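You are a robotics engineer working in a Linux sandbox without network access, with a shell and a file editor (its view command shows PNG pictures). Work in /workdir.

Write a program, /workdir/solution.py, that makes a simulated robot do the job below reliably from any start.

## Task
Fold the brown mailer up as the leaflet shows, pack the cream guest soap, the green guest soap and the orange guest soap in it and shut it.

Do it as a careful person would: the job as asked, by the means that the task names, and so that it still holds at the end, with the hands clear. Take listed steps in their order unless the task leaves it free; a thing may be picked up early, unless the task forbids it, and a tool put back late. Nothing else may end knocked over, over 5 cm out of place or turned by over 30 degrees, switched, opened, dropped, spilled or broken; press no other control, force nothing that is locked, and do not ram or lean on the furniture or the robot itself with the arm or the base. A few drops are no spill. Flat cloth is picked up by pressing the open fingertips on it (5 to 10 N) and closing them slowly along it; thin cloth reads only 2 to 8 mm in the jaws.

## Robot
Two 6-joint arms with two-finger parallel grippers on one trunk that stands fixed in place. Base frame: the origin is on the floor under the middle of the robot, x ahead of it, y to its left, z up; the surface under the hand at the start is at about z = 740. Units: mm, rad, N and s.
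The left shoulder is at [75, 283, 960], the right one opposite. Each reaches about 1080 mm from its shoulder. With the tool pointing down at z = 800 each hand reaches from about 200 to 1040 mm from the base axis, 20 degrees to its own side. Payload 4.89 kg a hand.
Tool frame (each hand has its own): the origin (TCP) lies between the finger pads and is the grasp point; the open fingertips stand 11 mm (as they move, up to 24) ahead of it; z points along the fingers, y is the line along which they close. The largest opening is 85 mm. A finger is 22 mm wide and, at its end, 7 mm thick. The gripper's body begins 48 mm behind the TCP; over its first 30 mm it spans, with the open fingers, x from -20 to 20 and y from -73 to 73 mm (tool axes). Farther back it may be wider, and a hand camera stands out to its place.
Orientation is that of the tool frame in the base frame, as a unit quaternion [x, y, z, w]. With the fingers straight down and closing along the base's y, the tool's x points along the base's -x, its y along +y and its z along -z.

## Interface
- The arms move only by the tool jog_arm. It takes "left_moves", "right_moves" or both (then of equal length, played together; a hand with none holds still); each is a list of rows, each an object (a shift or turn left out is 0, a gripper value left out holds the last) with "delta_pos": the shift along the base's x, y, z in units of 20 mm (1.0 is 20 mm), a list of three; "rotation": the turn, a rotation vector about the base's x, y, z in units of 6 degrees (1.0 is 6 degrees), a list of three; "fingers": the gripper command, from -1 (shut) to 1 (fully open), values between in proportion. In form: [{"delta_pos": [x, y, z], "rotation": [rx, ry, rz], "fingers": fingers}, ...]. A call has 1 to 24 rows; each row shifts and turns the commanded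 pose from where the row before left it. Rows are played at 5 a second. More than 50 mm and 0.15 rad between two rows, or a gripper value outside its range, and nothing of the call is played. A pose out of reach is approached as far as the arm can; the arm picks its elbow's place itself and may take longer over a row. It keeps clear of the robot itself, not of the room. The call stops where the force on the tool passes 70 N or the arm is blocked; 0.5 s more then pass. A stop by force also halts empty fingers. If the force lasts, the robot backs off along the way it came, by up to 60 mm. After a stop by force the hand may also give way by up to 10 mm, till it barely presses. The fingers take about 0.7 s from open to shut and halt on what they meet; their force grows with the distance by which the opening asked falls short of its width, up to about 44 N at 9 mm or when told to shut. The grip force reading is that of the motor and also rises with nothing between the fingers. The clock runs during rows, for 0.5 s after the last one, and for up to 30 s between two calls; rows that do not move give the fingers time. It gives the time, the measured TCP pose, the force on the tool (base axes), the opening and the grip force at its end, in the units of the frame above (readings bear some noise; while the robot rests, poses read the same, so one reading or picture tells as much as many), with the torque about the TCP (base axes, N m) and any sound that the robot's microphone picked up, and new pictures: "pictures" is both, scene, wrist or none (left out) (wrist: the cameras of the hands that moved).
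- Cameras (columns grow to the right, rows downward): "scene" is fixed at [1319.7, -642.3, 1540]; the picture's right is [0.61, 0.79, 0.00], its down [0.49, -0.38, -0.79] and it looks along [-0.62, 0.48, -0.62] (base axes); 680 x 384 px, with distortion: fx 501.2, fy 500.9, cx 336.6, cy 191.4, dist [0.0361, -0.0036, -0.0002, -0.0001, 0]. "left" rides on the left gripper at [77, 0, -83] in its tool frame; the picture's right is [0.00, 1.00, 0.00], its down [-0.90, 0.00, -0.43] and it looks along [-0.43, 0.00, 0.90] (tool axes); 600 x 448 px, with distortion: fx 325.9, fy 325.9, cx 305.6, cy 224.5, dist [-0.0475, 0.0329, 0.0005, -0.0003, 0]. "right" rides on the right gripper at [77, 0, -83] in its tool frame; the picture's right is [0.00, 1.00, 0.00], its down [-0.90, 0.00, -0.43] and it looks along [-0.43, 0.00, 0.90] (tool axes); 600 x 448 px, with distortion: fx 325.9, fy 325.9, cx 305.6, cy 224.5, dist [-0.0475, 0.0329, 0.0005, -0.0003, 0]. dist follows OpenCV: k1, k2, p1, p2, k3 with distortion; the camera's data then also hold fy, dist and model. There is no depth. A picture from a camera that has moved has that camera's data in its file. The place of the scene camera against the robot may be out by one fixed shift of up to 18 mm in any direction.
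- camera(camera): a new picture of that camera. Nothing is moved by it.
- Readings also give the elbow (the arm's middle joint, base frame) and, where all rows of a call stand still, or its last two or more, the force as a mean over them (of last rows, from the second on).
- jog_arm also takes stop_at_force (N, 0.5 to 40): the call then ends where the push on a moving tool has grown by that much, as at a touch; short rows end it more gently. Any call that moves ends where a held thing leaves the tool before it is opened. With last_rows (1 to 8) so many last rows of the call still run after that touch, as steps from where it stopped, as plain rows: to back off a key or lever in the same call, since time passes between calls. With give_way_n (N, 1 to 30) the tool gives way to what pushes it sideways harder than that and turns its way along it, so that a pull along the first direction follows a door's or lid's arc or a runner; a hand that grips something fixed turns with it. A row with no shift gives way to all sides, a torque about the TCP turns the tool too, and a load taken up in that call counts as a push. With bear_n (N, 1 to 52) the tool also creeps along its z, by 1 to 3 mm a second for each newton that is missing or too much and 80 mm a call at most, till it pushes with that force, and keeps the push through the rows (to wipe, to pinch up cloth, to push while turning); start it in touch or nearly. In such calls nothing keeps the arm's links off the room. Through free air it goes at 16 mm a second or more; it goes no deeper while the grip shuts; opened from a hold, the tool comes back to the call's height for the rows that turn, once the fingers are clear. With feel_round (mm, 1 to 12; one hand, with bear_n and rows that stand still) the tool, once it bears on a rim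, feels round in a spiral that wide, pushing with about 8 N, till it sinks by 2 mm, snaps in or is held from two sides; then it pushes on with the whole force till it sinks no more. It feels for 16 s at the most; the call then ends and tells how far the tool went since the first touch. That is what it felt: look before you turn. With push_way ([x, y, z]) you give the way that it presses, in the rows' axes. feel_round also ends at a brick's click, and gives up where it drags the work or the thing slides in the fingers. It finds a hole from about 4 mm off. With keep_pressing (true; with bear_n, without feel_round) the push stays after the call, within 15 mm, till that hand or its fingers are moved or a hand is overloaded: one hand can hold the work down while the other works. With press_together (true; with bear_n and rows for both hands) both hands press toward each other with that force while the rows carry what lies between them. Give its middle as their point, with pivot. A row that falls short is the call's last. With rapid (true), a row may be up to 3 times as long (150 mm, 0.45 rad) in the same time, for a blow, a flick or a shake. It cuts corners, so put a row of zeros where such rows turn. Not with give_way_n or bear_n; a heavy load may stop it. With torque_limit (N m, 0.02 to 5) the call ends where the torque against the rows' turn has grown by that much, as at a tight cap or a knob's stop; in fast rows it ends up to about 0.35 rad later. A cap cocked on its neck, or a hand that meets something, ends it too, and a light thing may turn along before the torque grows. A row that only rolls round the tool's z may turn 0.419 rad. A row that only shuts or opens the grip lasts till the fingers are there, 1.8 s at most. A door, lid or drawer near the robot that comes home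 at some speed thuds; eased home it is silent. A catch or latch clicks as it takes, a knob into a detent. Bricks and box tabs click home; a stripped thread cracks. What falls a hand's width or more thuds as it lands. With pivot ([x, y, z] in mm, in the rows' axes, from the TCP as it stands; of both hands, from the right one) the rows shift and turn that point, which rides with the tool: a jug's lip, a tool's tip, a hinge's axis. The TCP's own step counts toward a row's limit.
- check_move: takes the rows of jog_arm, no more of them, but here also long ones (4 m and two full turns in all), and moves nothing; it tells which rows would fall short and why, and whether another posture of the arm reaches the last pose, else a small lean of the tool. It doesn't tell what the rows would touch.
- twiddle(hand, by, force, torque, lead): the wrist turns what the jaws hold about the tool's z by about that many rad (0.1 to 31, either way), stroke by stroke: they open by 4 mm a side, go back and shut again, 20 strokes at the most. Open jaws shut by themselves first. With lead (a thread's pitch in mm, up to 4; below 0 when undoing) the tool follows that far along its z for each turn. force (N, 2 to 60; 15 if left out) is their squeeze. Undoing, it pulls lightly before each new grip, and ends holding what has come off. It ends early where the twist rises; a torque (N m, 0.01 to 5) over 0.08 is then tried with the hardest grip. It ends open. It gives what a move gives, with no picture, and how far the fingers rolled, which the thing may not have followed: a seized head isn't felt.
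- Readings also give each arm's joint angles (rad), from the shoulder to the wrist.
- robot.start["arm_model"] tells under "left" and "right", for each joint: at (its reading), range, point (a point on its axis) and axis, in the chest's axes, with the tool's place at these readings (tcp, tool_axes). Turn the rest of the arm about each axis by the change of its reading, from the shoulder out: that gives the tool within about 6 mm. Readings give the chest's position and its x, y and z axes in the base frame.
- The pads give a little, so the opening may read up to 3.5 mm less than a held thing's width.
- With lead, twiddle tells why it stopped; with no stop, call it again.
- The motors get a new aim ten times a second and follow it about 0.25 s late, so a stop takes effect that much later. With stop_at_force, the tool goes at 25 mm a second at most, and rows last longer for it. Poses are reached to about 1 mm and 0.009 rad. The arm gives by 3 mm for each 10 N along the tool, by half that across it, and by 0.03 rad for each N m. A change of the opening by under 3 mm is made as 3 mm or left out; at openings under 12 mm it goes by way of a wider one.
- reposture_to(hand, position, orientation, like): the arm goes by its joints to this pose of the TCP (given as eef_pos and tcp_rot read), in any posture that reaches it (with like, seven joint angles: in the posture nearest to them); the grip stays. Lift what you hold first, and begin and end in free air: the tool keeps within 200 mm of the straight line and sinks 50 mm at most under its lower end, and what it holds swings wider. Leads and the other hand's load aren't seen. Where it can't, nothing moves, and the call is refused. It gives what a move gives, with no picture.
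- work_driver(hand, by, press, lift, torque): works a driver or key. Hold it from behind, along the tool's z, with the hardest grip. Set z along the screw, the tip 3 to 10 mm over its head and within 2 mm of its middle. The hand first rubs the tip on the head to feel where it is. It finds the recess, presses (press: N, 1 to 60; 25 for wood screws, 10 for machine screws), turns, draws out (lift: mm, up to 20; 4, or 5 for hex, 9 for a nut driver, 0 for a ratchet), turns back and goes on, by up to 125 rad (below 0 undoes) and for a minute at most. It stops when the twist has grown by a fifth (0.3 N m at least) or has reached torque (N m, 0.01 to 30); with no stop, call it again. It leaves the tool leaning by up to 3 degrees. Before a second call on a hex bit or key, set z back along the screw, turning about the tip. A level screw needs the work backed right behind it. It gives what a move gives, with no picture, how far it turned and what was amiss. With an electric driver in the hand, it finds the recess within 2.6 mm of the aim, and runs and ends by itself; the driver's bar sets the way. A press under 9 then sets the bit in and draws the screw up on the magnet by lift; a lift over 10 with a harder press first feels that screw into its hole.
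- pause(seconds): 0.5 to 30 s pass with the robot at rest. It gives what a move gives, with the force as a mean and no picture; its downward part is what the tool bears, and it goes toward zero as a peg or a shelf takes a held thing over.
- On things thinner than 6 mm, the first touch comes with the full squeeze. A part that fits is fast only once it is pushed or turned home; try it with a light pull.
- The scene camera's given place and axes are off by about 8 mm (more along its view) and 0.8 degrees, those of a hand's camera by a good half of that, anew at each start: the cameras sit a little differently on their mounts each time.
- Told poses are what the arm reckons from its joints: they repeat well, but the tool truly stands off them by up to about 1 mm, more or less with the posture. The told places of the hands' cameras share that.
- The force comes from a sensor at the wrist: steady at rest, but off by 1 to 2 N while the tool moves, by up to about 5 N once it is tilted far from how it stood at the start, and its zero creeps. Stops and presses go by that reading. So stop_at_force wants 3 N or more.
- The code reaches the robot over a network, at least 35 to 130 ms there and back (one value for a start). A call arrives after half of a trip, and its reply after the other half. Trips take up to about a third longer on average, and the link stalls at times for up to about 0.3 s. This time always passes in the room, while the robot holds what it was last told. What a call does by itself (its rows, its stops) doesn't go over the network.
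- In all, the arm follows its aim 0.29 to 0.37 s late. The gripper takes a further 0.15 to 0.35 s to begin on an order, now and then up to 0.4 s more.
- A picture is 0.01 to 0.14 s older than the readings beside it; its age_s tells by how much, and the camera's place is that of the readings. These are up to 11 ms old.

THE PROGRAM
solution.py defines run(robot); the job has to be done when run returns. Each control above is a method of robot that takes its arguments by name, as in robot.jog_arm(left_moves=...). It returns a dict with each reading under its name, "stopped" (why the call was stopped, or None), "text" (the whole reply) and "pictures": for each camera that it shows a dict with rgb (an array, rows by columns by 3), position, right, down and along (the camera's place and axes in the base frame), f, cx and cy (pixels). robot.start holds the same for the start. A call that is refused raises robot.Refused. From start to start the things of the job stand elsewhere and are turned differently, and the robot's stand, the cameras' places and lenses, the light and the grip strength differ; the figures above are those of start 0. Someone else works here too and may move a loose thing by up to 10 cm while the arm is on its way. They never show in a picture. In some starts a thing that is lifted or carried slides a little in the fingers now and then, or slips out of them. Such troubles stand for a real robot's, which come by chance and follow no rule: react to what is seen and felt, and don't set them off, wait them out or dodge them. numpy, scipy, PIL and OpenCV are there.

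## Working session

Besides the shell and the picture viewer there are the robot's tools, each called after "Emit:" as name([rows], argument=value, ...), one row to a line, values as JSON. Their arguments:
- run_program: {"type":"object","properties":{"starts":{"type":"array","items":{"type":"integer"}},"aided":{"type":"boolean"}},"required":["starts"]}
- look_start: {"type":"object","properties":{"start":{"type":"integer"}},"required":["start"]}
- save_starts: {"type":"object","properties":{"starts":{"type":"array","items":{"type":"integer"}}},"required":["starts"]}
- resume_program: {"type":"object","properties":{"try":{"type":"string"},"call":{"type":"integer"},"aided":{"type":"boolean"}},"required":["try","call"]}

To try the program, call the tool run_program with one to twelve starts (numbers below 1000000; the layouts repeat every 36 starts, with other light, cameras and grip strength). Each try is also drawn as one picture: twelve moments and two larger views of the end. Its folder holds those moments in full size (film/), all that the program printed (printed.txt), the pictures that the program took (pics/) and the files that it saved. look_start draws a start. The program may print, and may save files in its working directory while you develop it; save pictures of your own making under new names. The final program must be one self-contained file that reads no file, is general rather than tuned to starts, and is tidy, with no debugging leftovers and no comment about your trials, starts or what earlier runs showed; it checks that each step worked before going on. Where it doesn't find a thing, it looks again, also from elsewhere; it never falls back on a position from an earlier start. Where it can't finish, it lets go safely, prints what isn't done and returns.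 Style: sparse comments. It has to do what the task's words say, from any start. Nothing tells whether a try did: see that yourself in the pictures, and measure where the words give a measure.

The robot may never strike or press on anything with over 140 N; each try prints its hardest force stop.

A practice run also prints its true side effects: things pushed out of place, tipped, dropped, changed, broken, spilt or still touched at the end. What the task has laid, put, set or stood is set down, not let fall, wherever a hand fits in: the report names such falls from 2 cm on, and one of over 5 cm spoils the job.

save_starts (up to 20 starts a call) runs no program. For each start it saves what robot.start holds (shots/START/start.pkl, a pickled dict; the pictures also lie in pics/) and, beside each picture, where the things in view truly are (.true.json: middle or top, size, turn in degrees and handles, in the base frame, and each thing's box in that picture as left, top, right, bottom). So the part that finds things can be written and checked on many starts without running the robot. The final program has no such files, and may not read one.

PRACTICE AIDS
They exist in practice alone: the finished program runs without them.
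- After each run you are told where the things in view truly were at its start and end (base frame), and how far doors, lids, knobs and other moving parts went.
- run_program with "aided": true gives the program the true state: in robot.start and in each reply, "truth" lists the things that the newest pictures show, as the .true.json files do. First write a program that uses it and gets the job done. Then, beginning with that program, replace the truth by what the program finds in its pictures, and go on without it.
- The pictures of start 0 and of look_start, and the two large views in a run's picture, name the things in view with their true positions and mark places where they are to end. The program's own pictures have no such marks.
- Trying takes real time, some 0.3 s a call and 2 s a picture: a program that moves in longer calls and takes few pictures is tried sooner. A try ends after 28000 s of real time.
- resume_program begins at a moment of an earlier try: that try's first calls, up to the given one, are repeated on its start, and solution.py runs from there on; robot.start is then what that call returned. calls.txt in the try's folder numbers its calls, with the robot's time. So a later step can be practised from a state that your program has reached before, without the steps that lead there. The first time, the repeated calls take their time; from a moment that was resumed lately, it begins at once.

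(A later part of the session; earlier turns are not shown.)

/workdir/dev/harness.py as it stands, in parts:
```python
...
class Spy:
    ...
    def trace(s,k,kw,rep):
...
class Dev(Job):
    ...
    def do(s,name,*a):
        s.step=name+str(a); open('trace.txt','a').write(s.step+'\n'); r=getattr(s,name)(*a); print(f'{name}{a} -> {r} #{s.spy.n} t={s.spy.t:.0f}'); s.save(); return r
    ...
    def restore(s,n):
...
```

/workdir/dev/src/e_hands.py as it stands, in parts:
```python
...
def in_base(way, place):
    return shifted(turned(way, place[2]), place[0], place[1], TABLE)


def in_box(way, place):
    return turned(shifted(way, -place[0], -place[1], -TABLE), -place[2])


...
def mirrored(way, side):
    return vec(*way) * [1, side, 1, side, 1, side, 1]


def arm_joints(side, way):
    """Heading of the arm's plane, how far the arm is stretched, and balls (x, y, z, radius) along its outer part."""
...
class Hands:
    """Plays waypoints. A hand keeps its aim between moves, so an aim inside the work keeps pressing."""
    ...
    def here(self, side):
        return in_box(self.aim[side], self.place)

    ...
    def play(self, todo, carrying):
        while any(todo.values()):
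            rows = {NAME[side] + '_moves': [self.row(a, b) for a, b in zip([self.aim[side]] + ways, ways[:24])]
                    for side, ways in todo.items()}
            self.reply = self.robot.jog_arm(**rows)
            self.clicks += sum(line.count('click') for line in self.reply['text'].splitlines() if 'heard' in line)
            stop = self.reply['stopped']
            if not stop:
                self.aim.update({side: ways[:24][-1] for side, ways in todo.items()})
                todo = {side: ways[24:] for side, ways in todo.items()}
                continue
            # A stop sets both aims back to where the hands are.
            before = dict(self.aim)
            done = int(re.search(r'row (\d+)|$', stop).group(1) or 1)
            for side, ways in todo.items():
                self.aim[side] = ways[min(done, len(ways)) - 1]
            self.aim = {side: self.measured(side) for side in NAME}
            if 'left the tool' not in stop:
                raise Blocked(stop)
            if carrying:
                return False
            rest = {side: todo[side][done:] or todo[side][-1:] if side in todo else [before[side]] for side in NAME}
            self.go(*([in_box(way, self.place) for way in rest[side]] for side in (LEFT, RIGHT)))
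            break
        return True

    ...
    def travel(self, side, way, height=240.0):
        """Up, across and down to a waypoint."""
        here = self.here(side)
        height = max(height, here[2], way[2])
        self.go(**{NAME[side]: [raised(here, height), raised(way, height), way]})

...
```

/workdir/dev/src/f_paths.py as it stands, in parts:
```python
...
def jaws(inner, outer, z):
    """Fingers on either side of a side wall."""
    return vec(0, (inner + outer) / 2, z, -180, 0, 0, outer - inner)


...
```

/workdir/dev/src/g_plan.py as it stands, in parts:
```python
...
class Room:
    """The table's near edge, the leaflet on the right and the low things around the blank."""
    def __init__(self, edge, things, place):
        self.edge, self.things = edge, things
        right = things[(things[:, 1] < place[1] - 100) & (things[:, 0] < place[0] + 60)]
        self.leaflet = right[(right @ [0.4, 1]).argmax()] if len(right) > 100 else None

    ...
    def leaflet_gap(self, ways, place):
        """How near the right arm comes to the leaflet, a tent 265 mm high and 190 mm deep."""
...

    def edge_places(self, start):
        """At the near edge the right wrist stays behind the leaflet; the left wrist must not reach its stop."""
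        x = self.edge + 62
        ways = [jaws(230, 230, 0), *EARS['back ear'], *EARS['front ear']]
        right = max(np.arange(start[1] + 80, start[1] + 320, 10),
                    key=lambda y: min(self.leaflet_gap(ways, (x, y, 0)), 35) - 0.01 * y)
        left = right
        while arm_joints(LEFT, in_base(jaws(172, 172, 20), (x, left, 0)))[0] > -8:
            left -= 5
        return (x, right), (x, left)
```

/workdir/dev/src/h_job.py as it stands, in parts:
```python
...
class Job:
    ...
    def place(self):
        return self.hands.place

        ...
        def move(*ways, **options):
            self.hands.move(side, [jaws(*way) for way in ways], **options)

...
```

```bash
cd /workdir; sed -e 's/ d=\[.*//' runs/043_start33/trace.txt | cut -c1-200 | sed -n '9,80p'
```

```text
fold_ears(-1,)
110 jog t=252 L[15 36 106 -90 7 6] w0.0 F(-0 1 0) r[-74 -1 306 0 -0 0] w84.8 F(0 -0 -1)  | flap=25 front=88 back=84 LfrontE=-18 LbackE=-12 RfrontE=-18
111 jog t=253 L[5 36 14 -90 7 6] w0.0 F(0 1 1) r[-74 -1 306 0 -0 0] w84.8 F(0 -0 -0)  | front=88 back=84 LfrontE=-18 LbackE=-12 flap=25 RfrontE=-18
112 jog t=254 L[5 35 3 -90 7 6] w0.0 F(-5 4 18) r[-74 -1 307 0 -0 0] w84.8 F(0 0 -0)  | front=88 back=83 LfrontE=-18 LbackE=-12 flap=25
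113 jog t=255 L[5 35 2 -90 7 6] w0.0 F(-6 6 43) r[-74 -1 307 0 -0 0] w84.8 F(0 0 -0)  | front=88 back=83 LfrontE=-18 LbackE=-12 flap=25
114 jog t=262 l[5 35 2 -90 7 6] w0.0 F(-5 6 43) R[-88 -144 137 110 -0 -32] w0.0 F(-0 -0 0)  | front=88 back=83 LfrontE=-18 LbackE=-12 RbackE=-12
115 jog t=263 l[5 35 2 -90 7 6] w0.0 F(-5 6 44) R[-88 -137 18 110 0 -32] w0.0 F(-0 -0 1)  | RbackE=-12 front=88 back=83 LfrontE=-18 LbackE=-12
116 jog t=268 l[5 35 2 -90 7 6] w0.0 F(-4 5 43) R[-27 -63 12 150 20 -5] w0.0 F(1 -0 0)  | RbackE=152 front=88 back=85 LfrontE=-18 RfrontE=-18 LbackE=-12
117 pau t=275 l[6 35 2 -90 7 6] w0.0 F(-4 5 43) r[-27 -63 12 150 20 -5] w0.0 F(1 -0 -0)  | RbackE=152 front=88 back=85 LfrontE=-18 RfrontE=-18 LbackE=-12
118 jog t=278 l[6 35 2 -90 7 6] w0.0 F(-4 5 43) R[-10 -153 85 145 15 -20] w0.0 F(0 0 -0)  | front=88 back=84 LfrontE=-18 RbackE=90 LbackE=-12 RfrontE=-18
119 jog t=281 l[6 35 2 -90 7 6] w0.0 F(-4 4 43) R[88 -135 19 150 0 -0] w0.0 F(0 0 -0)  | RfrontE=-18 front=88 back=84 LfrontE=-18 LbackE=-12
120 jog t=284 l[6 35 2 -90 7 6] w0.0 F(-4 4 42) R[19 -66 10 150 5 -0] w0.0 F(-0 -0 0)  | RfrontE=146 RbackE=90 front=84 back=84 LfrontE=-18 LbackE=-12
121 pau t=292 l[6 35 3 -90 6 6] w0.0 F(-4 4 42) r[19 -66 10 150 5 -0] w0.0 F(-0 -0 -0)  | RfrontE=146 RbackE=90 front=84 back=84 LfrontE=-18 LbackE=-12
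122 jog t=294 l[6 35 3 -90 6 6] w0.0 F(-3 4 42) R[26 -157 83 150 0 -10] w0.0 F(-0 0 -1)  | front=81 back=84 RfrontE=86 LfrontE=-18 LbackE=-12
123 jog t=299 l[6 35 3 -90 6 6] w0.0 F(-4 4 42) R[-1 -301 316 60 0 -0] w59.1 F(0 0 -0)  | front=81 back=84 LfrontE=-18 LbackE=-12 RfrontE=86 RbackE=90
124 jog t=300 L[14 46 103 -90 7 6] w0.0 F(-0 1 0) r[0 -301 320 60 0 -0] w59.1 F(0 0 -0)  | flap=25 front=81 LfrontE=-18 back=84 LbackE=-12 RfrontE=86
125 jog t=304 L[0 300 234 -60 0 0] w59.6 F(0 0 -0) r[1 -301 320 60 0 -0] w59.1 F(0 0 -0)  | LbackE=-12 LfrontE=-18 flap=25
126 jog t=307 l[0 300 240 -60 0 -0] w59.9 F(-0 1 1) R[62 -2 232 0 8 0] w84.8 F(0 0 0)  | flap=25 front=81 RfrontE=86 back=84 LfrontE=-18 RbackE=90
128 jog t=310 l[0 300 240 -60 0 -0] w59.6 F(-0 1 1) R[-73 -1 307 0 -0 0] w84.8 F(0 0 -0)  | flap=25 back=84 LbackE=-12 LfrontE=-18 RbackE=90
fold_side(-1,)
130 jog t=313 L[15 36 105 -90 7 6] w0.0 F(-1 0 1) r[-73 -2 307 0 -0 0] w84.8 F(-0 0 -0)  | flap=25 front=81 back=84 LfrontE=-18 LbackE=-12 RfrontE=86
131 jog t=315 L[4 35 14 -90 7 6] w0.0 F(-0 1 0) r[-73 -2 307 0 -0 0] w84.8 F(-0 -0 -0)  | front=81 back=84 LfrontE=-18 LbackE=-12 flap=25 RfrontE=86 RbackE=90
132 jog t=316 L[5 35 3 -90 7 6] w0.0 F(-5 4 19) r[-73 -2 307 0 -0 0] w84.8 F(-0 0 -1)  | front=81 back=84 LfrontE=-18 LbackE=-12 flap=25 RfrontE=86 RbackE=90
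133 jog t=317 L[5 35 3 -90 7 6] w0.0 F(-6 4 34) r[-74 -2 307 0 -0 0] w84.8 F(-0 0 -0)  | front=81 back=84 LfrontE=-18 LbackE=-12 flap=25 RfrontE=86 RbackE=90
134 jog t=322 l[5 35 3 -90 7 6] w0.0 F(-6 4 33) R[-0 -230 85 90 -0 -0] w0.0 F(0 0 0)  | front=81 back=84 LfrontE=-18 LbackE=-12 RfrontE=86
135 jog t=323 l[5 35 3 -90 7 6] w0.0 F(-6 4 33) R[-0 -231 9 90 -0 -0] w0.0 F(-0 0 0)  | front=81 back=84 LfrontE=-18 LbackE=-12
136 jog t=325 l[5 35 3 -90 7 6] w0.0 F(-6 5 34) R[-0 -220 0 90 -0 1] w0.0 F(-1 -17 1)  | front=81 back=84 LfrontE=-18 LbackE=-12 RfrontE=86
137 jog t=327 l[5 35 3 -90 7 6] w0.0 F(-5 5 33) R[-0 -212 29 90 -0 1] w0.0 F(-1 -16 7)  | Rinner=20 front=81 Rtop=13 back=84 LfrontE=-18 LbackE=-12 RfrontE=86
138 jog t=330 l[5 35 3 -90 7 6] w0.0 F(-5 5 33) R[-0 -220 0 90 -0 0] w0.0 F(-1 -11 0)  | Rinner=4 front=81 back=84 LfrontE=-18 LbackE=-12 RfrontE=86
139 jog t=333 l[5 35 3 -90 7 6] w0.0 F(-5 5 33) R[-0 -157 43 90 -0 -0] w0.0 F(-0 -2 0)  | Rinner=92 Rtop=12 front=81 Router=6 back=84 RfrontE=86 RbackE=90 LfrontE=-18 LbackE=-12
140 pau t=338 l[6 35 3 -90 7 6] w0.0 F(-5 5 33) r[-0 -157 43 90 -0 -0] w0.0 F(-0 -2 0)  | Rinner=93 Rtop=12 front=81 Router=6 back=84 RfrontE=86 RbackE=90 LfrontE=-18 LbackE=-12
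141 jog t=341 l[6 35 3 -90 7 6] w0.0 F(-5 5 33) R[0 -226 81 90 -0 -0] w0.0 F(-0 0 -1)  | front=81 back=84 Rinner=52 LfrontE=-18 LbackE=-12 RfrontE=86
142 jog t=344 l[6 35 3 -90 7 6] w0.0 F(-4 4 33) R[0 -180 77 167 -0 0] w59.1 F(0 -0 -0)  | front=81 Rinner=52 back=84 LfrontE=-18 LbackE=-12 RfrontE=86 RbackE=90
143 jog t=346 l[6 35 3 -90 7 6] w0.0 F(-4 4 33) R[0 -165 95 167 -0 -0] w0.0 F(-1 -0 -1)  | front=81 back=84 Rinner=52 LfrontE=-18 LbackE=-12 RfrontE=86 RbackE=90
144 jog t=347 l[6 35 3 -90 7 6] w0.0 F(-4 4 32) R[0 -181 174 166 -0 0] w64.7 F(0 -0 -1)  | front=81 back=84 LfrontE=-18 LbackE=-12 RfrontE=86 RbackE=90
145 jog t=352 l[6 35 3 -90 7 6] w0.0 F(-4 4 33) R[0 -237 137 77 0 -0] w0.0 F(-0 0 -0)  | front=81 back=84 LfrontE=-18 LbackE=-12 RfrontE=86 RbackE=90 Rinner=52
146 jog t=353 l[6 35 3 -90 7 6] w0.0 F(-4 4 34) R[0 -237 69 77 0 0] w0.0 F(0 0 -0)  | front=81 back=84 Rinner=52 LfrontE=-18 LbackE=-12 RfrontE=86
147 jog t=355 l[6 35 3 -90 7 6] w0.0 F(-4 4 33) R[0 -221 59 77 0 0] w0.0 F(-0 -0 -0)  | front=81 Rinner=52 back=84 LfrontE=-18 LbackE=-12
148 jog t=358 l[6 35 3 -90 7 6] w0.0 F(-4 4 33) R[0 -213 85 77 0 0] w0.0 F(0 -0 -1)  | front=81 back=84 Rinner=52 LfrontE=-18 LbackE=-12
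149 jog t=360 l[6 35 3 -90 7 6] w0.0 F(-4 4 33) R[0 -222 60 77 0 0] w0.0 F(-0 0 -0)  | front=81 Rinner=52 back=84 LfrontE=-18 LbackE=-12
150 jog t=364 l[6 35 3 -90 7 6] w0.0 F(-3 3 33) R[0 -163 101 77 0 0] w0.0 F(-0 0 -0)  | front=81 back=84 LfrontE=-18 Rinner=52 LbackE=-12 RfrontE=86 RbackE=90
151 pau t=368 l[6 35 3 -90 7 6] w0.0 F(-3 3 33) r[0 -163 102 77 0 0] w0.0 F(0 0 -0)  | front=81 back=84 LfrontE=-18 Rinner=52 LbackE=-12 RfrontE=86 RbackE=90
152 jog t=370 l[6 35 3 -90 7 6] w0.0 F(-3 3 32) R[-0 -232 141 77 -0 0] w0.0 F(-0 0 -1)  | front=81 back=84 LfrontE=-18 LbackE=-12 RfrontE=86 RbackE=90
153 jog t=374 l[6 35 3 -90 7 6] w0.0 F(-3 3 33) R[0 -179 76 167 0 0] w64.4 F(0 0 0)  | front=81 Rinner=52 back=84 LfrontE=-18 LbackE=-12 RfrontE=86 RbackE=90
154 jog t=376 l[6 35 3 -90 7 6] w0.0 F(-3 3 33) R[0 -165 95 167 -0 0] w0.0 F(-0 0 -1)  | front=81 back=84 Rinner=52 LfrontE=-18 LbackE=-12 RfrontE=86 RbackE=90
155 jog t=377 l[6 35 3 -90 7 6] w0.0 F(-2 3 32) R[0 -180 175 167 -0 0] w64.7 F(0 0 -1)  | front=81 back=84 LfrontE=-18 LbackE=-12 RfrontE=86 RbackE=90
156 jog t=379 L[15 46 107 -90 7 6] w0.0 F(-1 1 -0) r[1 -180 181 167 0 0] w64.7 F(0 0 -0)  | flap=25 front=81 LfrontE=-18 back=84 LbackE=-12 Rinner=52
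157 jog t=382 L[-0 300 235 -60 -0 0] w59.9 F(-0 0 1) r[1 -180 181 167 0 0] w64.7 F(0 0 -0)  | Rinner=52 RfrontE=86 flap=25 RbackE=90 back=84 front=81
158 jog t=389 l[-0 299 240 -60 -0 0] w59.9 F(0 -0 1) R[55 -28 296 9 7 -0] w82.9 F(-0 -0 -1)  | flap=25 front=81 RfrontE=86 LbackE=-12 LfrontE=-18 RbackE=90
159 jog t=391 l[-0 300 240 -60 -0 0] w59.9 F(0 -0 1) R[63 -7 301 -13 8 0] w82.9 F(0 -0 -0)  | flap=25 front=81 RfrontE=86 LbackE=-12 LfrontE=-18 back=84
161 jog t=393 l[0 299 240 -60 -0 0] w59.9 F(0 1 0) R[-73 -7 367 -13 0 -0] w82.9 F(0 0 -1)  | flap=25 LbackE=-12 LfrontE=-18 back=84 RbackE=90
bring_to(526, -177)
fold_ears(1,)
163 jog t=398 l[0 300 240 -60 -0 0] w59.9 F(-0 1 0) R[17 -43 175 76 7 -6] w0.0 F(1 0 0)  | flap=25 RfrontE=86 front=81 RbackE=90 back=84 Rinner=52
164 jog t=399 l[0 300 240 -60 -0 0] w59.9 F(-0 1 0) R[5 -41 75 76 7 -6] w0.0 F(0 0 0)  | RfrontE=86 RbackE=90 front=81 back=84 flap=25 Rinner=52
165 jog t=401 l[0 300 240 -60 -0 0] w59.9 F(-0 0 0) R[5 -42 56 76 7 -6] w0.0 F(0 0 0)  | RfrontE=86 RbackE=90 front=81 back=84 flap=25 Rinner=52
166 jog t=402 l[0 300 240 -60 -0 0] w59.9 F(0 0 0) R[5 -41 36 76 7 -6] w0.0 F(0 0 -0)  | RfrontE=86 RbackE=90 front=81 back=84 Rinner=52 flap=25
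```

View /workdir/runs/043_start33/film.png

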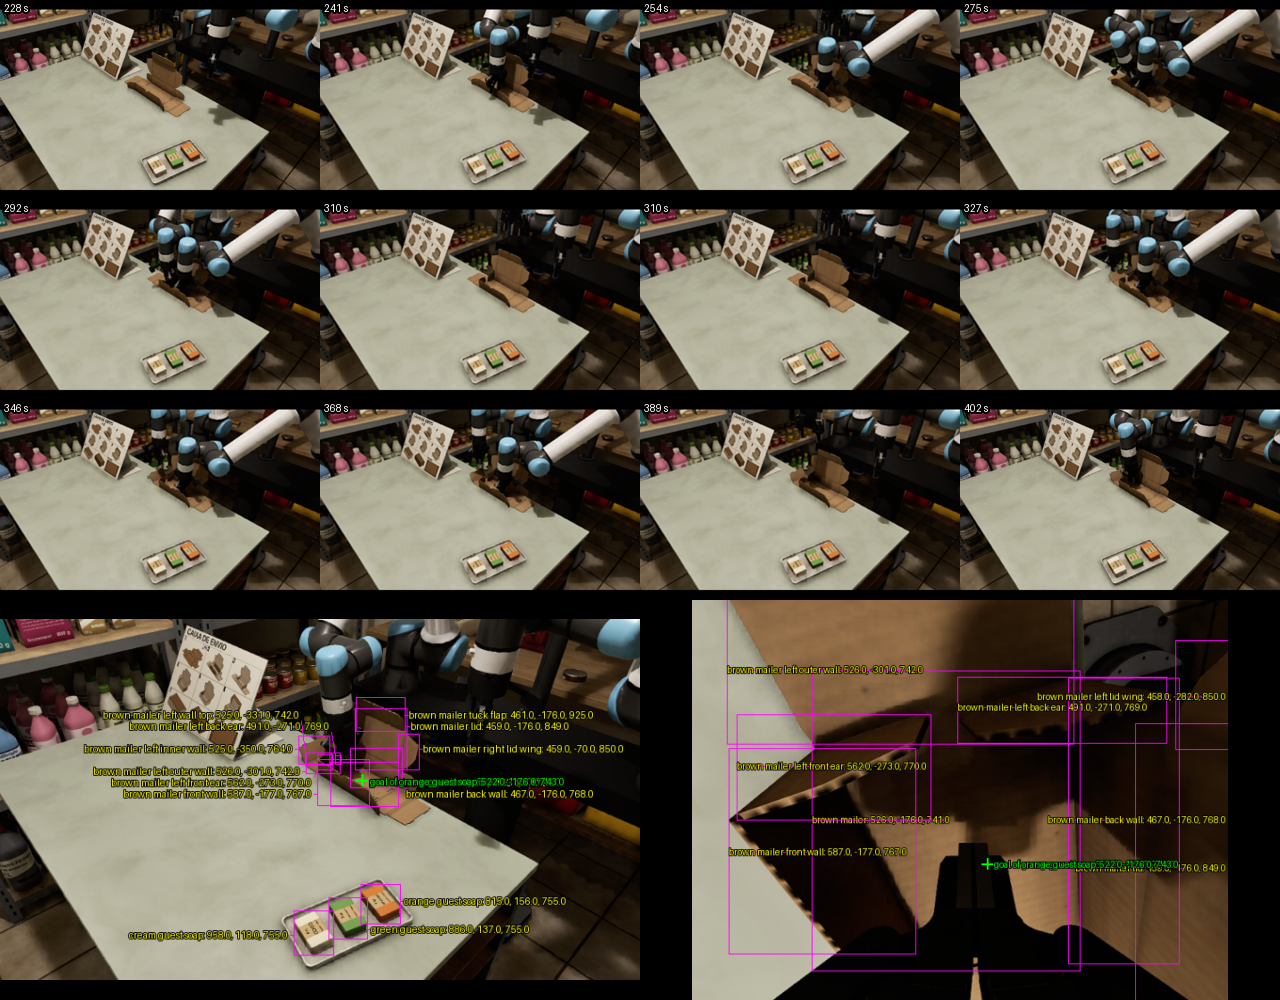

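```bash
cd /workdir; cat > solution.py <<'E'
exec(open('/workdir/dev/harness.py').read())
def run(robot):
    h=Hands(robot); h.place=vec(526,-176,0)
    h.aim[RIGHT][3]=90
    print(h.here(RIGHT),h.here(LEFT))
    class C:
        def jog_arm(s,**kw):
            print(robot.check_move(**kw)['text'][:900]); r=robot.jog_arm(**kw); print({k:v for k,v in r.items() if k not in('pictures','truth')}); return r
    h.robot=C()
    h.aim[RIGHT][6]=0
    h.move(RIGHT,[jaws(140, 205, 80), jaws(140, 205, 22)])
E
```

```text
(no output)
```

Emit:
resume_program(try="043_start33", call=141)

```text
start 33: the program ran to its end; ended at 344 s after 2 calls; force stops 0; side effects: parcel is still touched; picture: runs/044_start33/film.png
truly, at the start (base frame, mm): brown mailer middle [892.0, -267.0, 741.0], turned 89.0 degrees; cream guest soap middle [958.0, 118.0, 755.0], turned 77.0 degrees; brown mailer inside top [888.0, -267.0, 743.0], turned 89.0 degrees; green guest soap middle [886.0, 137.0, 755.0], turned 72.0 degrees; orange guest soap middle [815.0, 156.0, 755.0], turned 76.0 degrees; brown mailer tuck flap middle [650.0, -264.0, 741.0], turned to -0.0 degrees (shut 90.0, open 0.0); brown mailer lid middle [728.0, -265.0, 741.0], turned to -0.0 degrees (shut 90.0, open 0.0); brown mailer left lid wing middle [725.0, -372.0, 741.0], turned to 0.0 degrees (shut 90.0, open 0.0); guest soap tray middle [886.0, 137.0, 746.0], turned 75.0 degrees; brown mailer right lid wing middle [728.0, -159.0, 741.0], turned to 0.0 degrees (shut 90.0, open 0.0); brown mailer back wall middle [809.0, -266.0, 741.0], turned to -0.0 degrees (shut 90.0, open 0.0); brown mailer left back ear middle [809.0, -386.0, 741.0], turned to 0.0 degrees (shut 90.0, open 0.0);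 brown mailer right back ear middle [812.0, -147.0, 741.0], turned to 0.0 degrees (shut 90.0, open 0.0)
truly, at the end (base frame, mm): brown mailer middle [527.0, -176.0, 741.0], turned 90.0 degrees; cream guest soap middle [958.0, 118.0, 755.0], turned 77.0 degrees; brown mailer inside top [523.0, -176.0, 743.0], turned 90.0 degrees; green guest soap middle [886.0, 137.0, 755.0], turned 72.0 degrees; orange guest soap middle [815.0, 156.0, 755.0], turned 76.0 degrees; brown mailer front wall middle [587.0, -177.0, 767.0], turned to 80.9 degrees (shut 90.0, open 0.0); brown mailer left inner wall middle [526.0, -350.0, 764.0], turned to 51.9 degrees (shut 90.0, open 0.0); brown mailer back wall middle [467.0, -176.0, 768.0], turned to 83.9 degrees (shut 90.0, open 0.0); brown mailer right outer wall middle [527.0, -51.0, 742.0], turned to 0.2 degrees (shut 90.0, open 0.0); brown mailer left lid wing middle [458.0, -282.0, 850.0], turned to 0.1 degrees (shut 90.0, open 0.0); brown mailer left wall top middle [526.0, -331.0, 742.0], turned to 1.3 degrees (shut 90.0, open 0.0); brown mailer right front ear middle [595.0, -58.0, 765.0], turned to -18.1 degrees (shut 90.0, open 0.0); brown mailer right back ear middle [463.0, -57.0, 766.0], turned to -11.7 degrees (shut 90.0, open 0.0); brown mailer left outer wall middle [526.0, -301.0, 742.0], turned to 0.9 degrees (shut 90.0, open 0.0); brown mailer left front ear middle [562.0, -273.0, 770.0], turned to 85.8 degrees (shut 90.0, open 0.0); brown mailer left back ear middle [491.0, -271.0, 769.0], turned to 90.2 degrees (shut 90.0, open 0.0)
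truly, parts that move: brown mailer tuck flap turns from 90 (shut) to 0 (open) degrees: -0 at the start, -0 to 25 on the way, 25 at the end; brown mailer lid turns from 90 (shut) to 0 (open) degrees: -0 at the start, -0 to 1.2 on the way, 0.6 at the end; brown mailer left lid wing turns from 90 (shut) to 0 (open) degrees: 0 at the start, 0 to 0.1 on the way, 0.1 at the end; brown mailer right lid wing turns from 90 (shut) to 0 (open) degrees: 0 at the start, -0.9 to 0 on the way, -0.8 at the end; brown mailer back wall turns from 90 (shut) to 0 (open) degrees: -0 at the start, -0 to 86.9 on the way, 83.9 at the end; brown mailer left back ear turns from 90 (shut) to 0 (open) degrees: 0 at the start, -11.8 to 152.2 on the way, 90.2 at the end; brown mailer right back ear turns from 90 (shut) to 0 (open) degrees: 0 at the start, -11.8 to 0 on the way, -11.7 at the end; brown mailer right inner wall turns from 90 (shut) to 0 (open) degrees: 0.5 at the start, 0.5 to 0.5 on the way, 0.5 at the end
[   0.1 -226.3   81.2   90.    -0.2   -0.2    0. ] [  5.7  35.4   2.5 -90.    6.8   5.7   0. ]
right hand would fall short: row 11, 12 (row 11: joint 6 at its end (1 is at the shoulder); short by 2.0 mm and 0.105 rad; another posture of the arm reaches the last pose)
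{'stopped': None, 'text': "time: 343.9\nleft_eef_pos: [534.6, -138.2, 766.2]\nleft_tcp_rot: [0.705, 0.705, -0.076, -0.006]\nleft_force: [-4.1, 4.6, 33.1]\nleft_ft_torque: [0.2, 0.1, 0.07]\nleft_grip_width: 0.0\nleft_gripper_force: 25.0\nleft_joint angles: [0.632, 0.824, 0.0, 1.407, 2.194, 1.421, -0.941]\nleft_elbow: [307.9, 229.9, 1249.0]\nright_eef_pos: [525.6, -354.4, 839.4]\nright_tcp_rot: [0.994, -0.113, 0.002, 0.001]\nright_force: [0.0, -0.4, -0.3]\nright_ft_torque: [0.1, 0.0, 0.01]\nright_grip_width: 59.1\nright_gripper_force: 0.0\nright_joint angles: [-0.148, 0.218, 0.0, 2.203, 2.423, 1.573, -3.063]\nright_elbow: [152.1, -426.9, 1375.1]\nright hand out of reach, approached as far as the arm can: row 11 (row 11: joint 6 at its end (1 is at the shoulder); short by 2.0 mm and 0.105 rad)\nright joints allow a turn about the tool's z of: [6.109, 0.0]\nchest position: [-0.5, 0.3, 960.0]\nchest axes: [[1.0, 0.0, 0.0007], [0.0, 1.0, -0.0002], [-0.0007, 0.0002, 1.0]]", 'time': 343.9, 'left_eef_pos': [534.6, -138.2, 766.2], 'left_tcp_rot': [0.705, 0.705, -0.076, -0.006], 'left_force': [-4.1, 4.6, 33.1], 'left_ft_torque': [0.2, 0.1, 0.07], 'left_grip_width': 0.0, 'left_gripper_force': 25.0, 'left_joint angles': [0.632, 0.824, 0.0, 1.407, 2.194, 1.421, -0.941], 'left_elbow': [307.9, 229.9, 1249.0], 'right_eef_pos': [525.6, -354.4, 839.4], 'right_tcp_rot': [0.994, -0.113, 0.002, 0.001], 'right_force': [0.0, -0.4, -0.3], 'right_ft_torque': [0.1, 0.0, 0.01], 'right_grip_width': 59.1, 'right_gripper_force': 0.0, 'right_joint angles': [-0.148, 0.218, 0.0, 2.203, 2.423, 1.573, -3.063], 'right_elbow': [152.1, -426.9, 1375.1], 'right hand out of reach, approached as far as the arm can': 'row 11 (row 11: joint 6 at its end (1 is at the shoulder); short by 2.0 mm and 0.105 rad)', "right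 joints allow a turn about the tool's z of": [6.109, 0.0], 'chest position': [-0.5, 0.3, 960.0], 'chest axes': [[1.0, 0.0, 0.0007], [0.0, 1.0, -0.0002], [-0.0007, 0.0002, 1.0]]}
```

```bash
cd /workdir; python - <<'E'
def sub(f,a,b):
    s=open(f).read(); assert s.count(a)==1,(f,a,s.count(a)); open(f,'w').write(s.replace(a,b))
sub('dev/src/g_plan.py',"""        self.edge, self.things = edge, things
""","""        self.edge, self.things, self.start = edge, things, place
""")
s=open('dev/src/g_plan.py').read()
s=s[:s.index("    def edge_places")]+'''    def edge_place(self, side):
        """At the near edge the right wrist stays behind the leaflet. The wrist that rolls a side needs room to turn."""
        def turn_left(side, y):
            return -side * arm_joints(side, in_base(mirrored(jaws(180, 180, 20), side), (x, y, 0)))[0]

        x = self.edge + 62
        ways = [jaws(230, 230, 0), *EARS['back ear'], *EARS['front ear']]
        y = max(np.arange(self.start[1] + 80, self.start[1] + 320, 10),
                key=lambda y: min(self.leaflet_gap(ways, (x, y, 0)), 35) - 0.01 * y)
        for hand in {RIGHT: [RIGHT], LEFT: [RIGHT, LEFT]}[side]:
            while turn_left(hand, y) < 8:
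                y -= 5 * hand
        return x, y

'''
open('dev/src/g_plan.py','w').write(s)
sub('dev/src/e_hands.py',"""            stop = self.reply['stopped']
            if not stop:""","""            stop = self.reply['stopped'] or ''.join(f'{key}: {value}' for key, value in self.reply.items()
                                                    if 'out of reach' in key)
            if not stop:""")
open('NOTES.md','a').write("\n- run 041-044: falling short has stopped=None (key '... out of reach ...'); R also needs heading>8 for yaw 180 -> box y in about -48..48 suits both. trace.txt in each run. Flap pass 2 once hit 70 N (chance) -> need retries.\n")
E
cat > dev/plan_test.py <<'E'
exec(open('/workdir/dev/harness.py').read())
L=pickle.load(open('/workdir/dev/layouts.pkl','rb'))
for k in range(36):
    l=L[k]; m=vec(*l['m'][:2],0); r=Room.__new__(Room); r.edge=m[0]-430; r.start=m; r.leaflet=vec(*l['leaf'][:2])
    a,b=r.edge_place(RIGHT),r.edge_place(LEFT)
    ways = [jaws(230, 230, 0), *EARS['back ear'], *EARS['front ear']]
    print(k,m[:2],vec(*a),vec(*b),round(r.leaflet_gap(ways,(*a,0))),end=' | ' if k%2==0 else '\n')
E
python -c "
import pickle;L=pickle.load(open('dev/layouts.pkl','rb'));print(type(L),L[0])"; python dev/plan_test.py
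```

```text
<class 'dict'> {'m': array([790., -60.]), 'tray': array([651., 279.]), 'a': np.float64(1.710422666954443), 'leaf': array([ 582., -272.]), 'C': array([[773.23121396, 235.58882249],
       [545.46955815, 203.57900927],
       [756.53044185, 354.42099073],
       [528.76878604, 322.41117751]])}
0 [790. -60.] [422. 240.] [422.  50.] 35 | 1 [740. -60.] [372. 250.] [372.  60.] 42
2 [ 890. -160.] [522. -35.] [522. -35.] 53 | 3 [790. -60.] [422. 150.] [422.  50.] 37
4 [ 840. -260.] [472. -45.] [472. -45.] 63 | 5 [740. -60.] [372. 230.] [372.  60.] 38
6 [ 790. -210.] [422. -50.] [422. -50.] 67 | 7 [ 790. -110.] [422.  50.] [422.  50.] 38
8 [ 890. -210.] [522. -35.] [522. -35.] 56 | 9 [ 740. -110.] [372.  50.] [372.  50.] 41
10 [ 740. -110.] [372.  80.] [372.  60.] 37 | 11 [ 790. -160.] [422.  90.] [422.  50.] 38
12 [ 840. -260.] [472. -45.] [472. -45.] 85 | 13 [ 740. -110.] [372. 200.] [372.  60.] 43
14 [ 790. -210.] [422. -50.] [422. -50.] 53 | 15 [ 840. -110.] [472. 140.] [472.  45.] 39
16 [ 790. -210.] [422. -50.] [422. -50.] 56 | 17 [ 790. -210.] [422. -50.] [422. -50.] 53
18 [ 790. -210.] [422. -50.] [422. -50.] 37 | 19 [ 840. -110.] [472. 150.] [472.  45.] 37
20 [ 890. -210.] [522. -35.] [522. -35.] 56 | 21 [ 790. -110.] [422. 150.] [422.  50.] 36
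22 [740. -60.] [372. 200.] [372.  60.] 36 | 23 [ 840. -110.] [472.  40.] [472.  40.] 37
24 [ 790. -110.] [422.  40.] [422.  40.] 36 | 25 [ 740. -110.] [372. 100.] [372.  60.] 38
26 [ 743. -217.] [375. -57.] [375. -57.] 54 | 27 [790. -60.] [422. 190.] [422.  50.] 40
28 [ 790. -260.] [422. -50.] [422. -50.] 94 | 29 [790. -60.] [422. 150.] [422.  50.] 36
30 [ 890. -210.] [522. -35.] [522. -35.] 68 | 31 [ 840. -110.] [472. 150.] [472.  45.] 36
32 [ 840. -210.] [472. -45.] [472. -45.] 60 | 33 [ 892. -267.] [524. -37.] [524. -37.] 106
34 [ 890. -110.] [522.  80.] [522.  35.] 37 | 35 [790. -60.] [422. 250.] [422.  50.] 26
```

```bash
cd /workdir; cat > solution.py <<'E'
exec(open('/workdir/dev/harness.py').read())
def run(robot):
    j=Dev(robot); j.use_truth=True; j.restore(100); j.room.start=vec(892,-267,0)
    for side in (RIGHT,LEFT):
        j.do('bring_to',*j.room.edge_place(side)); j.do('fold_ears',side)
        if not j.do('fold_side',side): return
E
```

```text
(no output)
```

Emit:
resume_program(try="041_start33", call=100, aided=true)

```text
start 33: the program crashed; ended at 240 s after 3 calls; force stops 0; side effects: parcel front is still touched; picture: runs/045_start33/film.png
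truly, at the start (base frame, mm): brown mailer middle [892.0, -267.0, 741.0], turned 89.0 degrees; cream guest soap middle [958.0, 118.0, 755.0], turned 77.0 degrees; brown mailer inside top [888.0, -267.0, 743.0], turned 89.0 degrees; green guest soap middle [886.0, 137.0, 755.0], turned 72.0 degrees; orange guest soap middle [815.0, 156.0, 755.0], turned 76.0 degrees; brown mailer tuck flap middle [650.0, -264.0, 741.0], turned to -0.0 degrees (shut 90.0, open 0.0); brown mailer lid middle [728.0, -265.0, 741.0], turned to -0.0 degrees (shut 90.0, open 0.0); brown mailer left lid wing middle [725.0, -372.0, 741.0], turned to 0.0 degrees (shut 90.0, open 0.0); guest soap tray middle [886.0, 137.0, 746.0], turned 75.0 degrees; brown mailer right lid wing middle [728.0, -159.0, 741.0], turned to 0.0 degrees (shut 90.0, open 0.0); brown mailer back wall middle [809.0, -266.0, 741.0], turned to -0.0 degrees (shut 90.0, open 0.0); brown mailer left back ear middle [809.0, -386.0, 741.0], turned to 0.0 degrees (shut 90.0, open 0.0); brown mailer right back ear middle [812.0, -147.0, 741.0], turned to 0.0 degrees (shut 90.0, open 0.0)
truly, at the end (base frame, mm): brown mailer middle [526.0, -43.0, 742.0], turned 90.0 degrees; cream guest soap middle [958.0, 118.0, 755.0], turned 77.0 degrees; brown mailer inside top [522.0, -43.0, 743.0], turned 90.0 degrees; green guest soap middle [886.0, 137.0, 755.0], turned 72.0 degrees; orange guest soap middle [815.0, 156.0, 755.0], turned 76.0 degrees; brown mailer front wall middle [582.0, -43.0, 768.0], turned to 89.5 degrees (shut 90.0, open 0.0); brown mailer right front ear middle [590.0, 75.0, 767.0], turned to -18.2 degrees (shut 90.0, open 0.0); brown mailer back wall middle [467.0, -43.0, 768.0], turned to 84.7 degrees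 (shut 90.0, open 0.0); brown mailer right outer wall middle [526.0, 82.0, 742.0], turned to 0.2 degrees (shut 90.0, open 0.0); brown mailer lid middle [460.0, -43.0, 849.0], turned to 1.1 degrees (shut 90.0, open 0.0); brown mailer left front ear middle [590.0, -161.0, 767.0], turned to -18.2 degrees (shut 90.0, open 0.0); brown mailer right wall top middle [526.0, 112.0, 742.0], turned to -0.6 degrees (shut 90.0, open 0.0); brown mailer right lid wing middle [460.0, 63.0, 850.0], turned to -0.9 degrees (shut 90.0, open 0.0); brown mailer right back ear middle [462.0, 76.0, 766.0], turned to -11.8 degrees (shut 90.0, open 0.0); brown mailer left outer wall middle [525.0, -168.0, 742.0], turned to 0.0 degrees (shut 90.0, open 0.0); brown mailer tuck flap middle [464.0, -43.0, 925.0], turned to 24.9 degrees (shut 90.0, open 0.0)
truly, parts that move: brown mailer tuck flap turns from 90 (shut) to 0 (open) degrees: -0 at the start, -0 to 24.9 on the way, 24.9 at the end; brown mailer lid turns from 90 (shut) to 0 (open) degrees: -0 at the start, -0 to 1.2 on the way, 1.1 at the end; brown mailer left lid wing turns from 90 (shut) to 0 (open) degrees: 0 at the start, 0 to 0.1 on the way, 0.1 at the end; brown mailer right lid wing turns from 90 (shut) to 0 (open) degrees: 0 at the start, -0.9 to 0 on the way, -0.9 at the end; brown mailer back wall turns from 90 (shut) to 0 (open) degrees: -0 at the start, -0 to 86.9 on the way, 84.7 at the end; brown mailer left back ear turns from 90 (shut) to 0 (open) degrees: 0 at the start, -11.8 to 0 on the way, -11.8 at the end; brown mailer right back ear turns from 90 (shut) to 0 (open) degrees: 0 at the start, -11.8 to 0 on the way, -11.8 at the end; brown mailer right inner wall turns from 90 (shut) to 0 (open) degrees: 0.5 at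 the start, 0.5 to 0.5 on the way, 0.5 at the end
restored 100 0.1
Traceback (most recent call last):
  File "solution.py", line 5, in run
    j.do('bring_to',*j.room.edge_place(side)); j.do('fold_ears',side)
    ~~~~^^^^^^^^^^^^^^^^^^^^^^^^^^^^^^^^^^^^^
  File "<string>", line 57, in do
  File "/workdir/dev/src/h_job.py", line 95, in bring_to
    self.drag(grip, places)
    ~~~~~~~~~^^^^^^^^^^^^^^
  File "/workdir/dev/src/h_job.py", line 81, in drag
    hands.go(right=[in_box(in_base(grip, place), self.place) for place in places], settle=1)
    ~~~~~~~~^^^^^^^^^^^^^^^^^^^^^^^^^^^^^^^^^^^^^^^^^^^^^^^^^^^^^^^^^^^^^^^^^^^^^^^^^^^^^^^^
  File "/workdir/dev/src/e_hands.py", line 116, in go
    return self.play({side: ways + ways[-1:] * settle for side, ways in todo.items()}, carrying)
           ~~~~~~~~~^^^^^^^^^^^^^^^^^^^^^^^^^^^^^^^^^^^^^^^^^^^^^^^^^^^^^^^^^^^^^^^^^^^^^^^^^^^^
  File "/workdir/dev/src/e_hands.py", line 137, in play
    raise Blocked(stop)
<run_path>.Blocked: right hand out of reach, approached as far as the arm can: row 19 (row 19: the arm would meet the other arm; short by 6.0 mm and 0.0 rad)
```

```bash
cd /workdir; cat > dev/sub.py <<'E'
def sub(f,a,b):
    f=f if '/' in f or '.' in f else __import__('glob').glob(f'/workdir/dev/src/{f}_*.py')[0]
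    s=open(f).read(); assert s.count(a)==1,(f,a,s.count(a)); open(f,'w').write(s.replace(a,b))
E
PYTHONPATH=dev python - <<'E'
from sub import sub
sub('e',"""        x = min(self.place[0], 600) - self.place[0]
        self.travel(side, vec(x, 300 * side, 280 - 40 * side, -60 * side, 0, 0, 60))
""","""        y, z = (560, 240) if side == LEFT else (self.place[1] - 320, 330)
        self.travel(side, in_box(vec(480, y, TABLE + z, -60 * side, 0, 0, 60), self.place))
""")
E
sed -i 's/j.room.start=vec(892,-267,0)/j.room.start=vec(892,-267,0); j.hands.park(LEFT)/' solution.py
```

```text
(no output)
```

Emit:
resume_program(try="041_start33", call=100, aided=true)

```text
start 33: the program crashed; ended at 258 s after 11 calls; force stops 0; side effects: none; picture: runs/046_start33/film.png
truly, at the start (base frame, mm): brown mailer middle [892.0, -267.0, 741.0], turned 89.0 degrees; cream guest soap middle [958.0, 118.0, 755.0], turned 77.0 degrees; brown mailer inside top [888.0, -267.0, 743.0], turned 89.0 degrees; green guest soap middle [886.0, 137.0, 755.0], turned 72.0 degrees; orange guest soap middle [815.0, 156.0, 755.0], turned 76.0 degrees; brown mailer tuck flap middle [650.0, -264.0, 741.0], turned to -0.0 degrees (shut 90.0, open 0.0); brown mailer lid middle [728.0, -265.0, 741.0], turned to -0.0 degrees (shut 90.0, open 0.0); brown mailer left lid wing middle [725.0, -372.0, 741.0], turned to 0.0 degrees (shut 90.0, open 0.0); guest soap tray middle [886.0, 137.0, 746.0], turned 75.0 degrees; brown mailer right lid wing middle [728.0, -159.0, 741.0], turned to 0.0 degrees (shut 90.0, open 0.0); brown mailer back wall middle [809.0, -266.0, 741.0], turned to -0.0 degrees (shut 90.0, open 0.0); brown mailer left back ear middle [809.0, -386.0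, 741.0], turned to 0.0 degrees (shut 90.0, open 0.0); brown mailer right back ear middle [812.0, -147.0, 741.0], turned to 0.0 degrees (shut 90.0, open 0.0)
truly, at the end (base frame, mm): brown mailer middle [526.0, -37.0, 741.0], turned 90.0 degrees; cream guest soap middle [958.0, 118.0, 755.0], turned 77.0 degrees; brown mailer inside top [522.0, -37.0, 743.0], turned 90.0 degrees; green guest soap middle [886.0, 137.0, 755.0], turned 72.0 degrees; orange guest soap middle [815.0, 156.0, 755.0], turned 76.0 degrees; brown mailer tuck flap middle [460.0, -36.0, 925.0], turned to 24.9 degrees (shut 90.0, open 0.0); brown mailer lid middle [458.0, -36.0, 849.0], turned to 0.7 degrees (shut 90.0, open 0.0); brown mailer right lid wing middle [458.0, 70.0, 850.0], turned to -0.9 degrees (shut 90.0, open 0.0); brown mailer front wall middle [583.0, -37.0, 768.0], turned to 88.1 degrees (shut 90.0, open 0.0); brown mailer back wall middle [467.0, -36.0, 768.0], turned to 83.4 degrees (shut 90.0, open 0.0); brown mailer right front ear middle [591.0, 82.0, 766.0], turned to -18.2 degrees (shut 90.0, open 0.0); brown mailer right back ear middle [462.0, 83.0, 766.0], turned to -11.8 degrees (shut 90.0, open 0.0); brown mailer right outer wall middle [526.0, 88.0, 742.0], turned to 0.2 degrees (shut 90.0, open 0.0); brown mailer left lid wing middle [458.0, -143.0, 850.0], turned to 0.1 degrees (shut 90.0, open 0.0); brown mailer right wall top middle [526.0, 118.0, 742.0], turned to -0.6 degrees (shut 90.0, open 0.0); brown mailer left front ear middle [591.0, -155.0, 766.0], turned to -18.2 degrees (shut 90.0, open 0.0)
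truly, parts that move: brown mailer tuck flap turns from 90 (shut) to 0 (open) degrees: -0 at the start, -0 to 24.9 on the way, 24.9 at the end; brown mailer lid turns from 90 (shut) to 0 (open) degrees: -0 at the start, -0 to 1.2 on the way, 0.7 at the end; brown mailer left lid wing turns from 90 (shut) to 0 (open) degrees: 0 at the start, 0 to 0.1 on the way, 0.1 at the end; brown mailer right lid wing turns from 90 (shut) to 0 (open) degrees: 0 at the start, -0.9 to 0 on the way, -0.9 at the end; brown mailer back wall turns from 90 (shut) to 0 (open) degrees: -0 at the start, -0 to 86.9 on the way, 83.4 at the end; brown mailer left back ear turns from 90 (shut) to 0 (open) degrees: 0 at the start, -11.8 to 0 on the way, -11.8 at the end; brown mailer right back ear turns from 90 (shut) to 0 (open) degrees: 0 at the start, -11.8 to 0 on the way, -11.8 at the end; brown mailer right inner wall turns from 90 (shut) to 0 (open) degrees: 0.5 at the start, 0.5 to 0.5 on the way, 0.5 at the end
restored 100 0.1
  #110 True moved [0. 0. 0.] err [ 0.4  1.7 -0.1] | back=83 
bring_to(np.float64(526.0), np.float64(-37.0)) -> None #110 t=254
Traceback (most recent call last):
  File "solution.py", line 5, in run
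    j.do('bring_to',*j.room.edge_place(side)); j.do('fold_ears',side)
                                               ~~~~^^^^^^^^^^^^^^^^^^
  File "<string>", line 57, in do
  File "/workdir/dev/src/h_job.py", line 225, in fold_ears
    self.hold(-side, ON_FLOOR, 45)
    ~~~~~~~~~^^^^^^^^^^^^^^^^^^^^^
  File "/workdir/dev/src/h_job.py", line 130, in hold
    self.hands.travel(side, shifted(way, 10 * np.sign(way[4]), z=100), height)
    ~~~~~~~~~~~~~~~~~^^^^^^^^^^^^^^^^^^^^^^^^^^^^^^^^^^^^^^^^^^^^^^^^^^^^^^^^^
  File "/workdir/dev/src/e_hands.py", line 162, in travel
    self.go(**{NAME[side]: [raised(here, height), raised(way, height), way]})
    ~~~~~~~^^^^^^^^^^^^^^^^^^^^^^^^^^^^^^^^^^^^^^^^^^^^^^^^^^^^^^^^^^^^^^^^^^
  File "/workdir/dev/src/e_hands.py", line 116, in go
    return self.play({side: ways + ways[-1:] * settle for side, ways in todo.items()}, carrying)
           ~~~~~~~~~^^^^^^^^^^^^^^^^^^^^^^^^^^^^^^^^^^^^^^^^^^^^^^^^^^^^^^^^^^^^^^^^^^^^^^^^^^^^
  File "/workdir/dev/src/e_hands.py", line 137, in play
    raise Blocked(stop)
<run_path>.Blocked: left hand out of reach, approached as far as the arm can: row 20 (row 20: the arm would meet the other arm; short by 23.0 mm and 0.0 rad)
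```

```bash
cd /workdir; cat dev/kin.py; sed -n '/^def near/,$p' dev/model.py | head -70
```

```text
import numpy as np
from scipy.spatial.transform import Rotation as Rot
Z=np.array([0,0,1.])
def ik(h,P,R,flip=False):
    """returns dict of points or None; R is a 3x3"""
    s=1 if h=='left' else -1
    B=np.array([60,420.*s,960]); z=R[:,2]
    w2=P-242.1*z
    d=w2-B; r=np.hypot(d[0],d[1])
    if r<140: return None
    a=np.arctan2(d[1],d[0])+s*np.arcsin(134/r)
    e=np.array([np.cos(a),np.sin(a),0]); n=np.array([-e[1],e[0],0])
    k=np.cross(z,n); sin5=np.linalg.norm(k); k=k/sin5*(-1 if flip else 1)
    w1i=w2-100*k
    w1=w1i+s*127*n
    u,v=(w1-B)@e,w1[2]-960; D=np.hypot(u,v)
    Dc=min(D,816.9)
    b=np.arctan2(v,u)+np.arccos(np.clip((425**2+Dc*Dc-392**2)/(2*425*Dc),-1,1))
    el=B+425*(np.cos(b)*e+np.sin(b)*Z)-s*7*n
    j7=np.arctan2(-R[:,0]@np.cross(k,z)*1,-R[:,0]@k)
    return dict(B=B,n=n*s,el=el,w1=w1,w1i=w1i,w2=w2,k=k,D=D,j7=j7,sin5=sin5,P=P,R=R)
def caps(A):
    n=A['n'];el=A['el'];w1=A['w1'];k=A['k'];P=A['P'];R=A['R'];z=R[:,2]
    return [(A['B']-138*n,el-131*n,52),(el-20*n,el-140*n,58),(el,w1,42),(w1+20*n,w1-120*n,44),(A['w1i']-20*k,A['w2'],44),(A['w2']-20*z,P-95*z,44)]
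def segpts(a,b,n=12): return a+np.linspace(0,1,n)[:,None]*(b-a)
def leaflet_clear(A,xt,ye):
    """xt: x of top edge, ye: y of its left edge"""
    m=1e9
    for a,b,r in caps(A):
        p=segpts(a,b,24)
        t=np.clip(((p[:,0]-xt)*124+(p[:,2]-1005)*-265)/(124**2+265**2),0,1)
        d=np.sqrt((p[:,0]-xt-124*t)**2+(p[:,2]-1005+265*t)**2+np.maximum(p[:,1]-ye,0)**2)
        m=min(m,d.min()-r)
    return m
def arms_clear(A,B):
    m=1e9
    for a,b,r in caps(A):
        for c,d,q in caps(B):
            m=min(m,np.linalg.norm(segpts(a,b)[:,None]-segpts(c,d)[None],axis=2).min()-r-q)
    return m
def near(W,ang,lim=6,only=None):
    F=frames(ang); out=[]
    for k,P in placed(W).items():
        for n in (only or PAN):
            d=sd_panel(n,F,P).min()
            if d<lim: out.append((round(float(d),1),k,n))
    return sorted(out)
def contact(W,ang,name,lo=0,hi=125):
    """smallest angle of panel from which on it is clear of the hand"""
    P=np.vstack(list(placed(W).values())); P=P[P[:,2]<230]
    for a in np.arange(hi,lo,-1):
        if sd_panel(name,frames({**ang,name:a}),P).min()<0: return a+1
    return None
def hands(A,B):
    from scipy.spatial import cKDTree
    a=np.vstack(list(placed(A).values())); b=np.vstack(list(placed(B).values()))
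    return round(float(cKDTree(a).query(b)[0].min()),1)
def draw(ang,Ws,path='v/model.png'):
    F=frames(ang); im=Image.new('RGB',(1500,560),'white'); D=ImageDraw.Draw(im); s=1.3
    views=[lambda p:(250+s*p[0],500-s*p[2]),lambda p:(750+s*p[1],500-s*p[2]),lambda p:(1250+s*p[1],330+s*p[0])]
    for v in views:
        for W,c in zip(Ws,['blue','green','red']):
            for P in placed(W).values():
                for p in P: D.point(v(p),fill=c)
        for n,(_,_,_,poly) in PAN.items():
            P=[(F[n]@[x,y,1.5,1])[:3] for x,y in poly]; D.line([v(p) for p in P+P[:1]],fill='brown',width=2)
    im.save(path)
```

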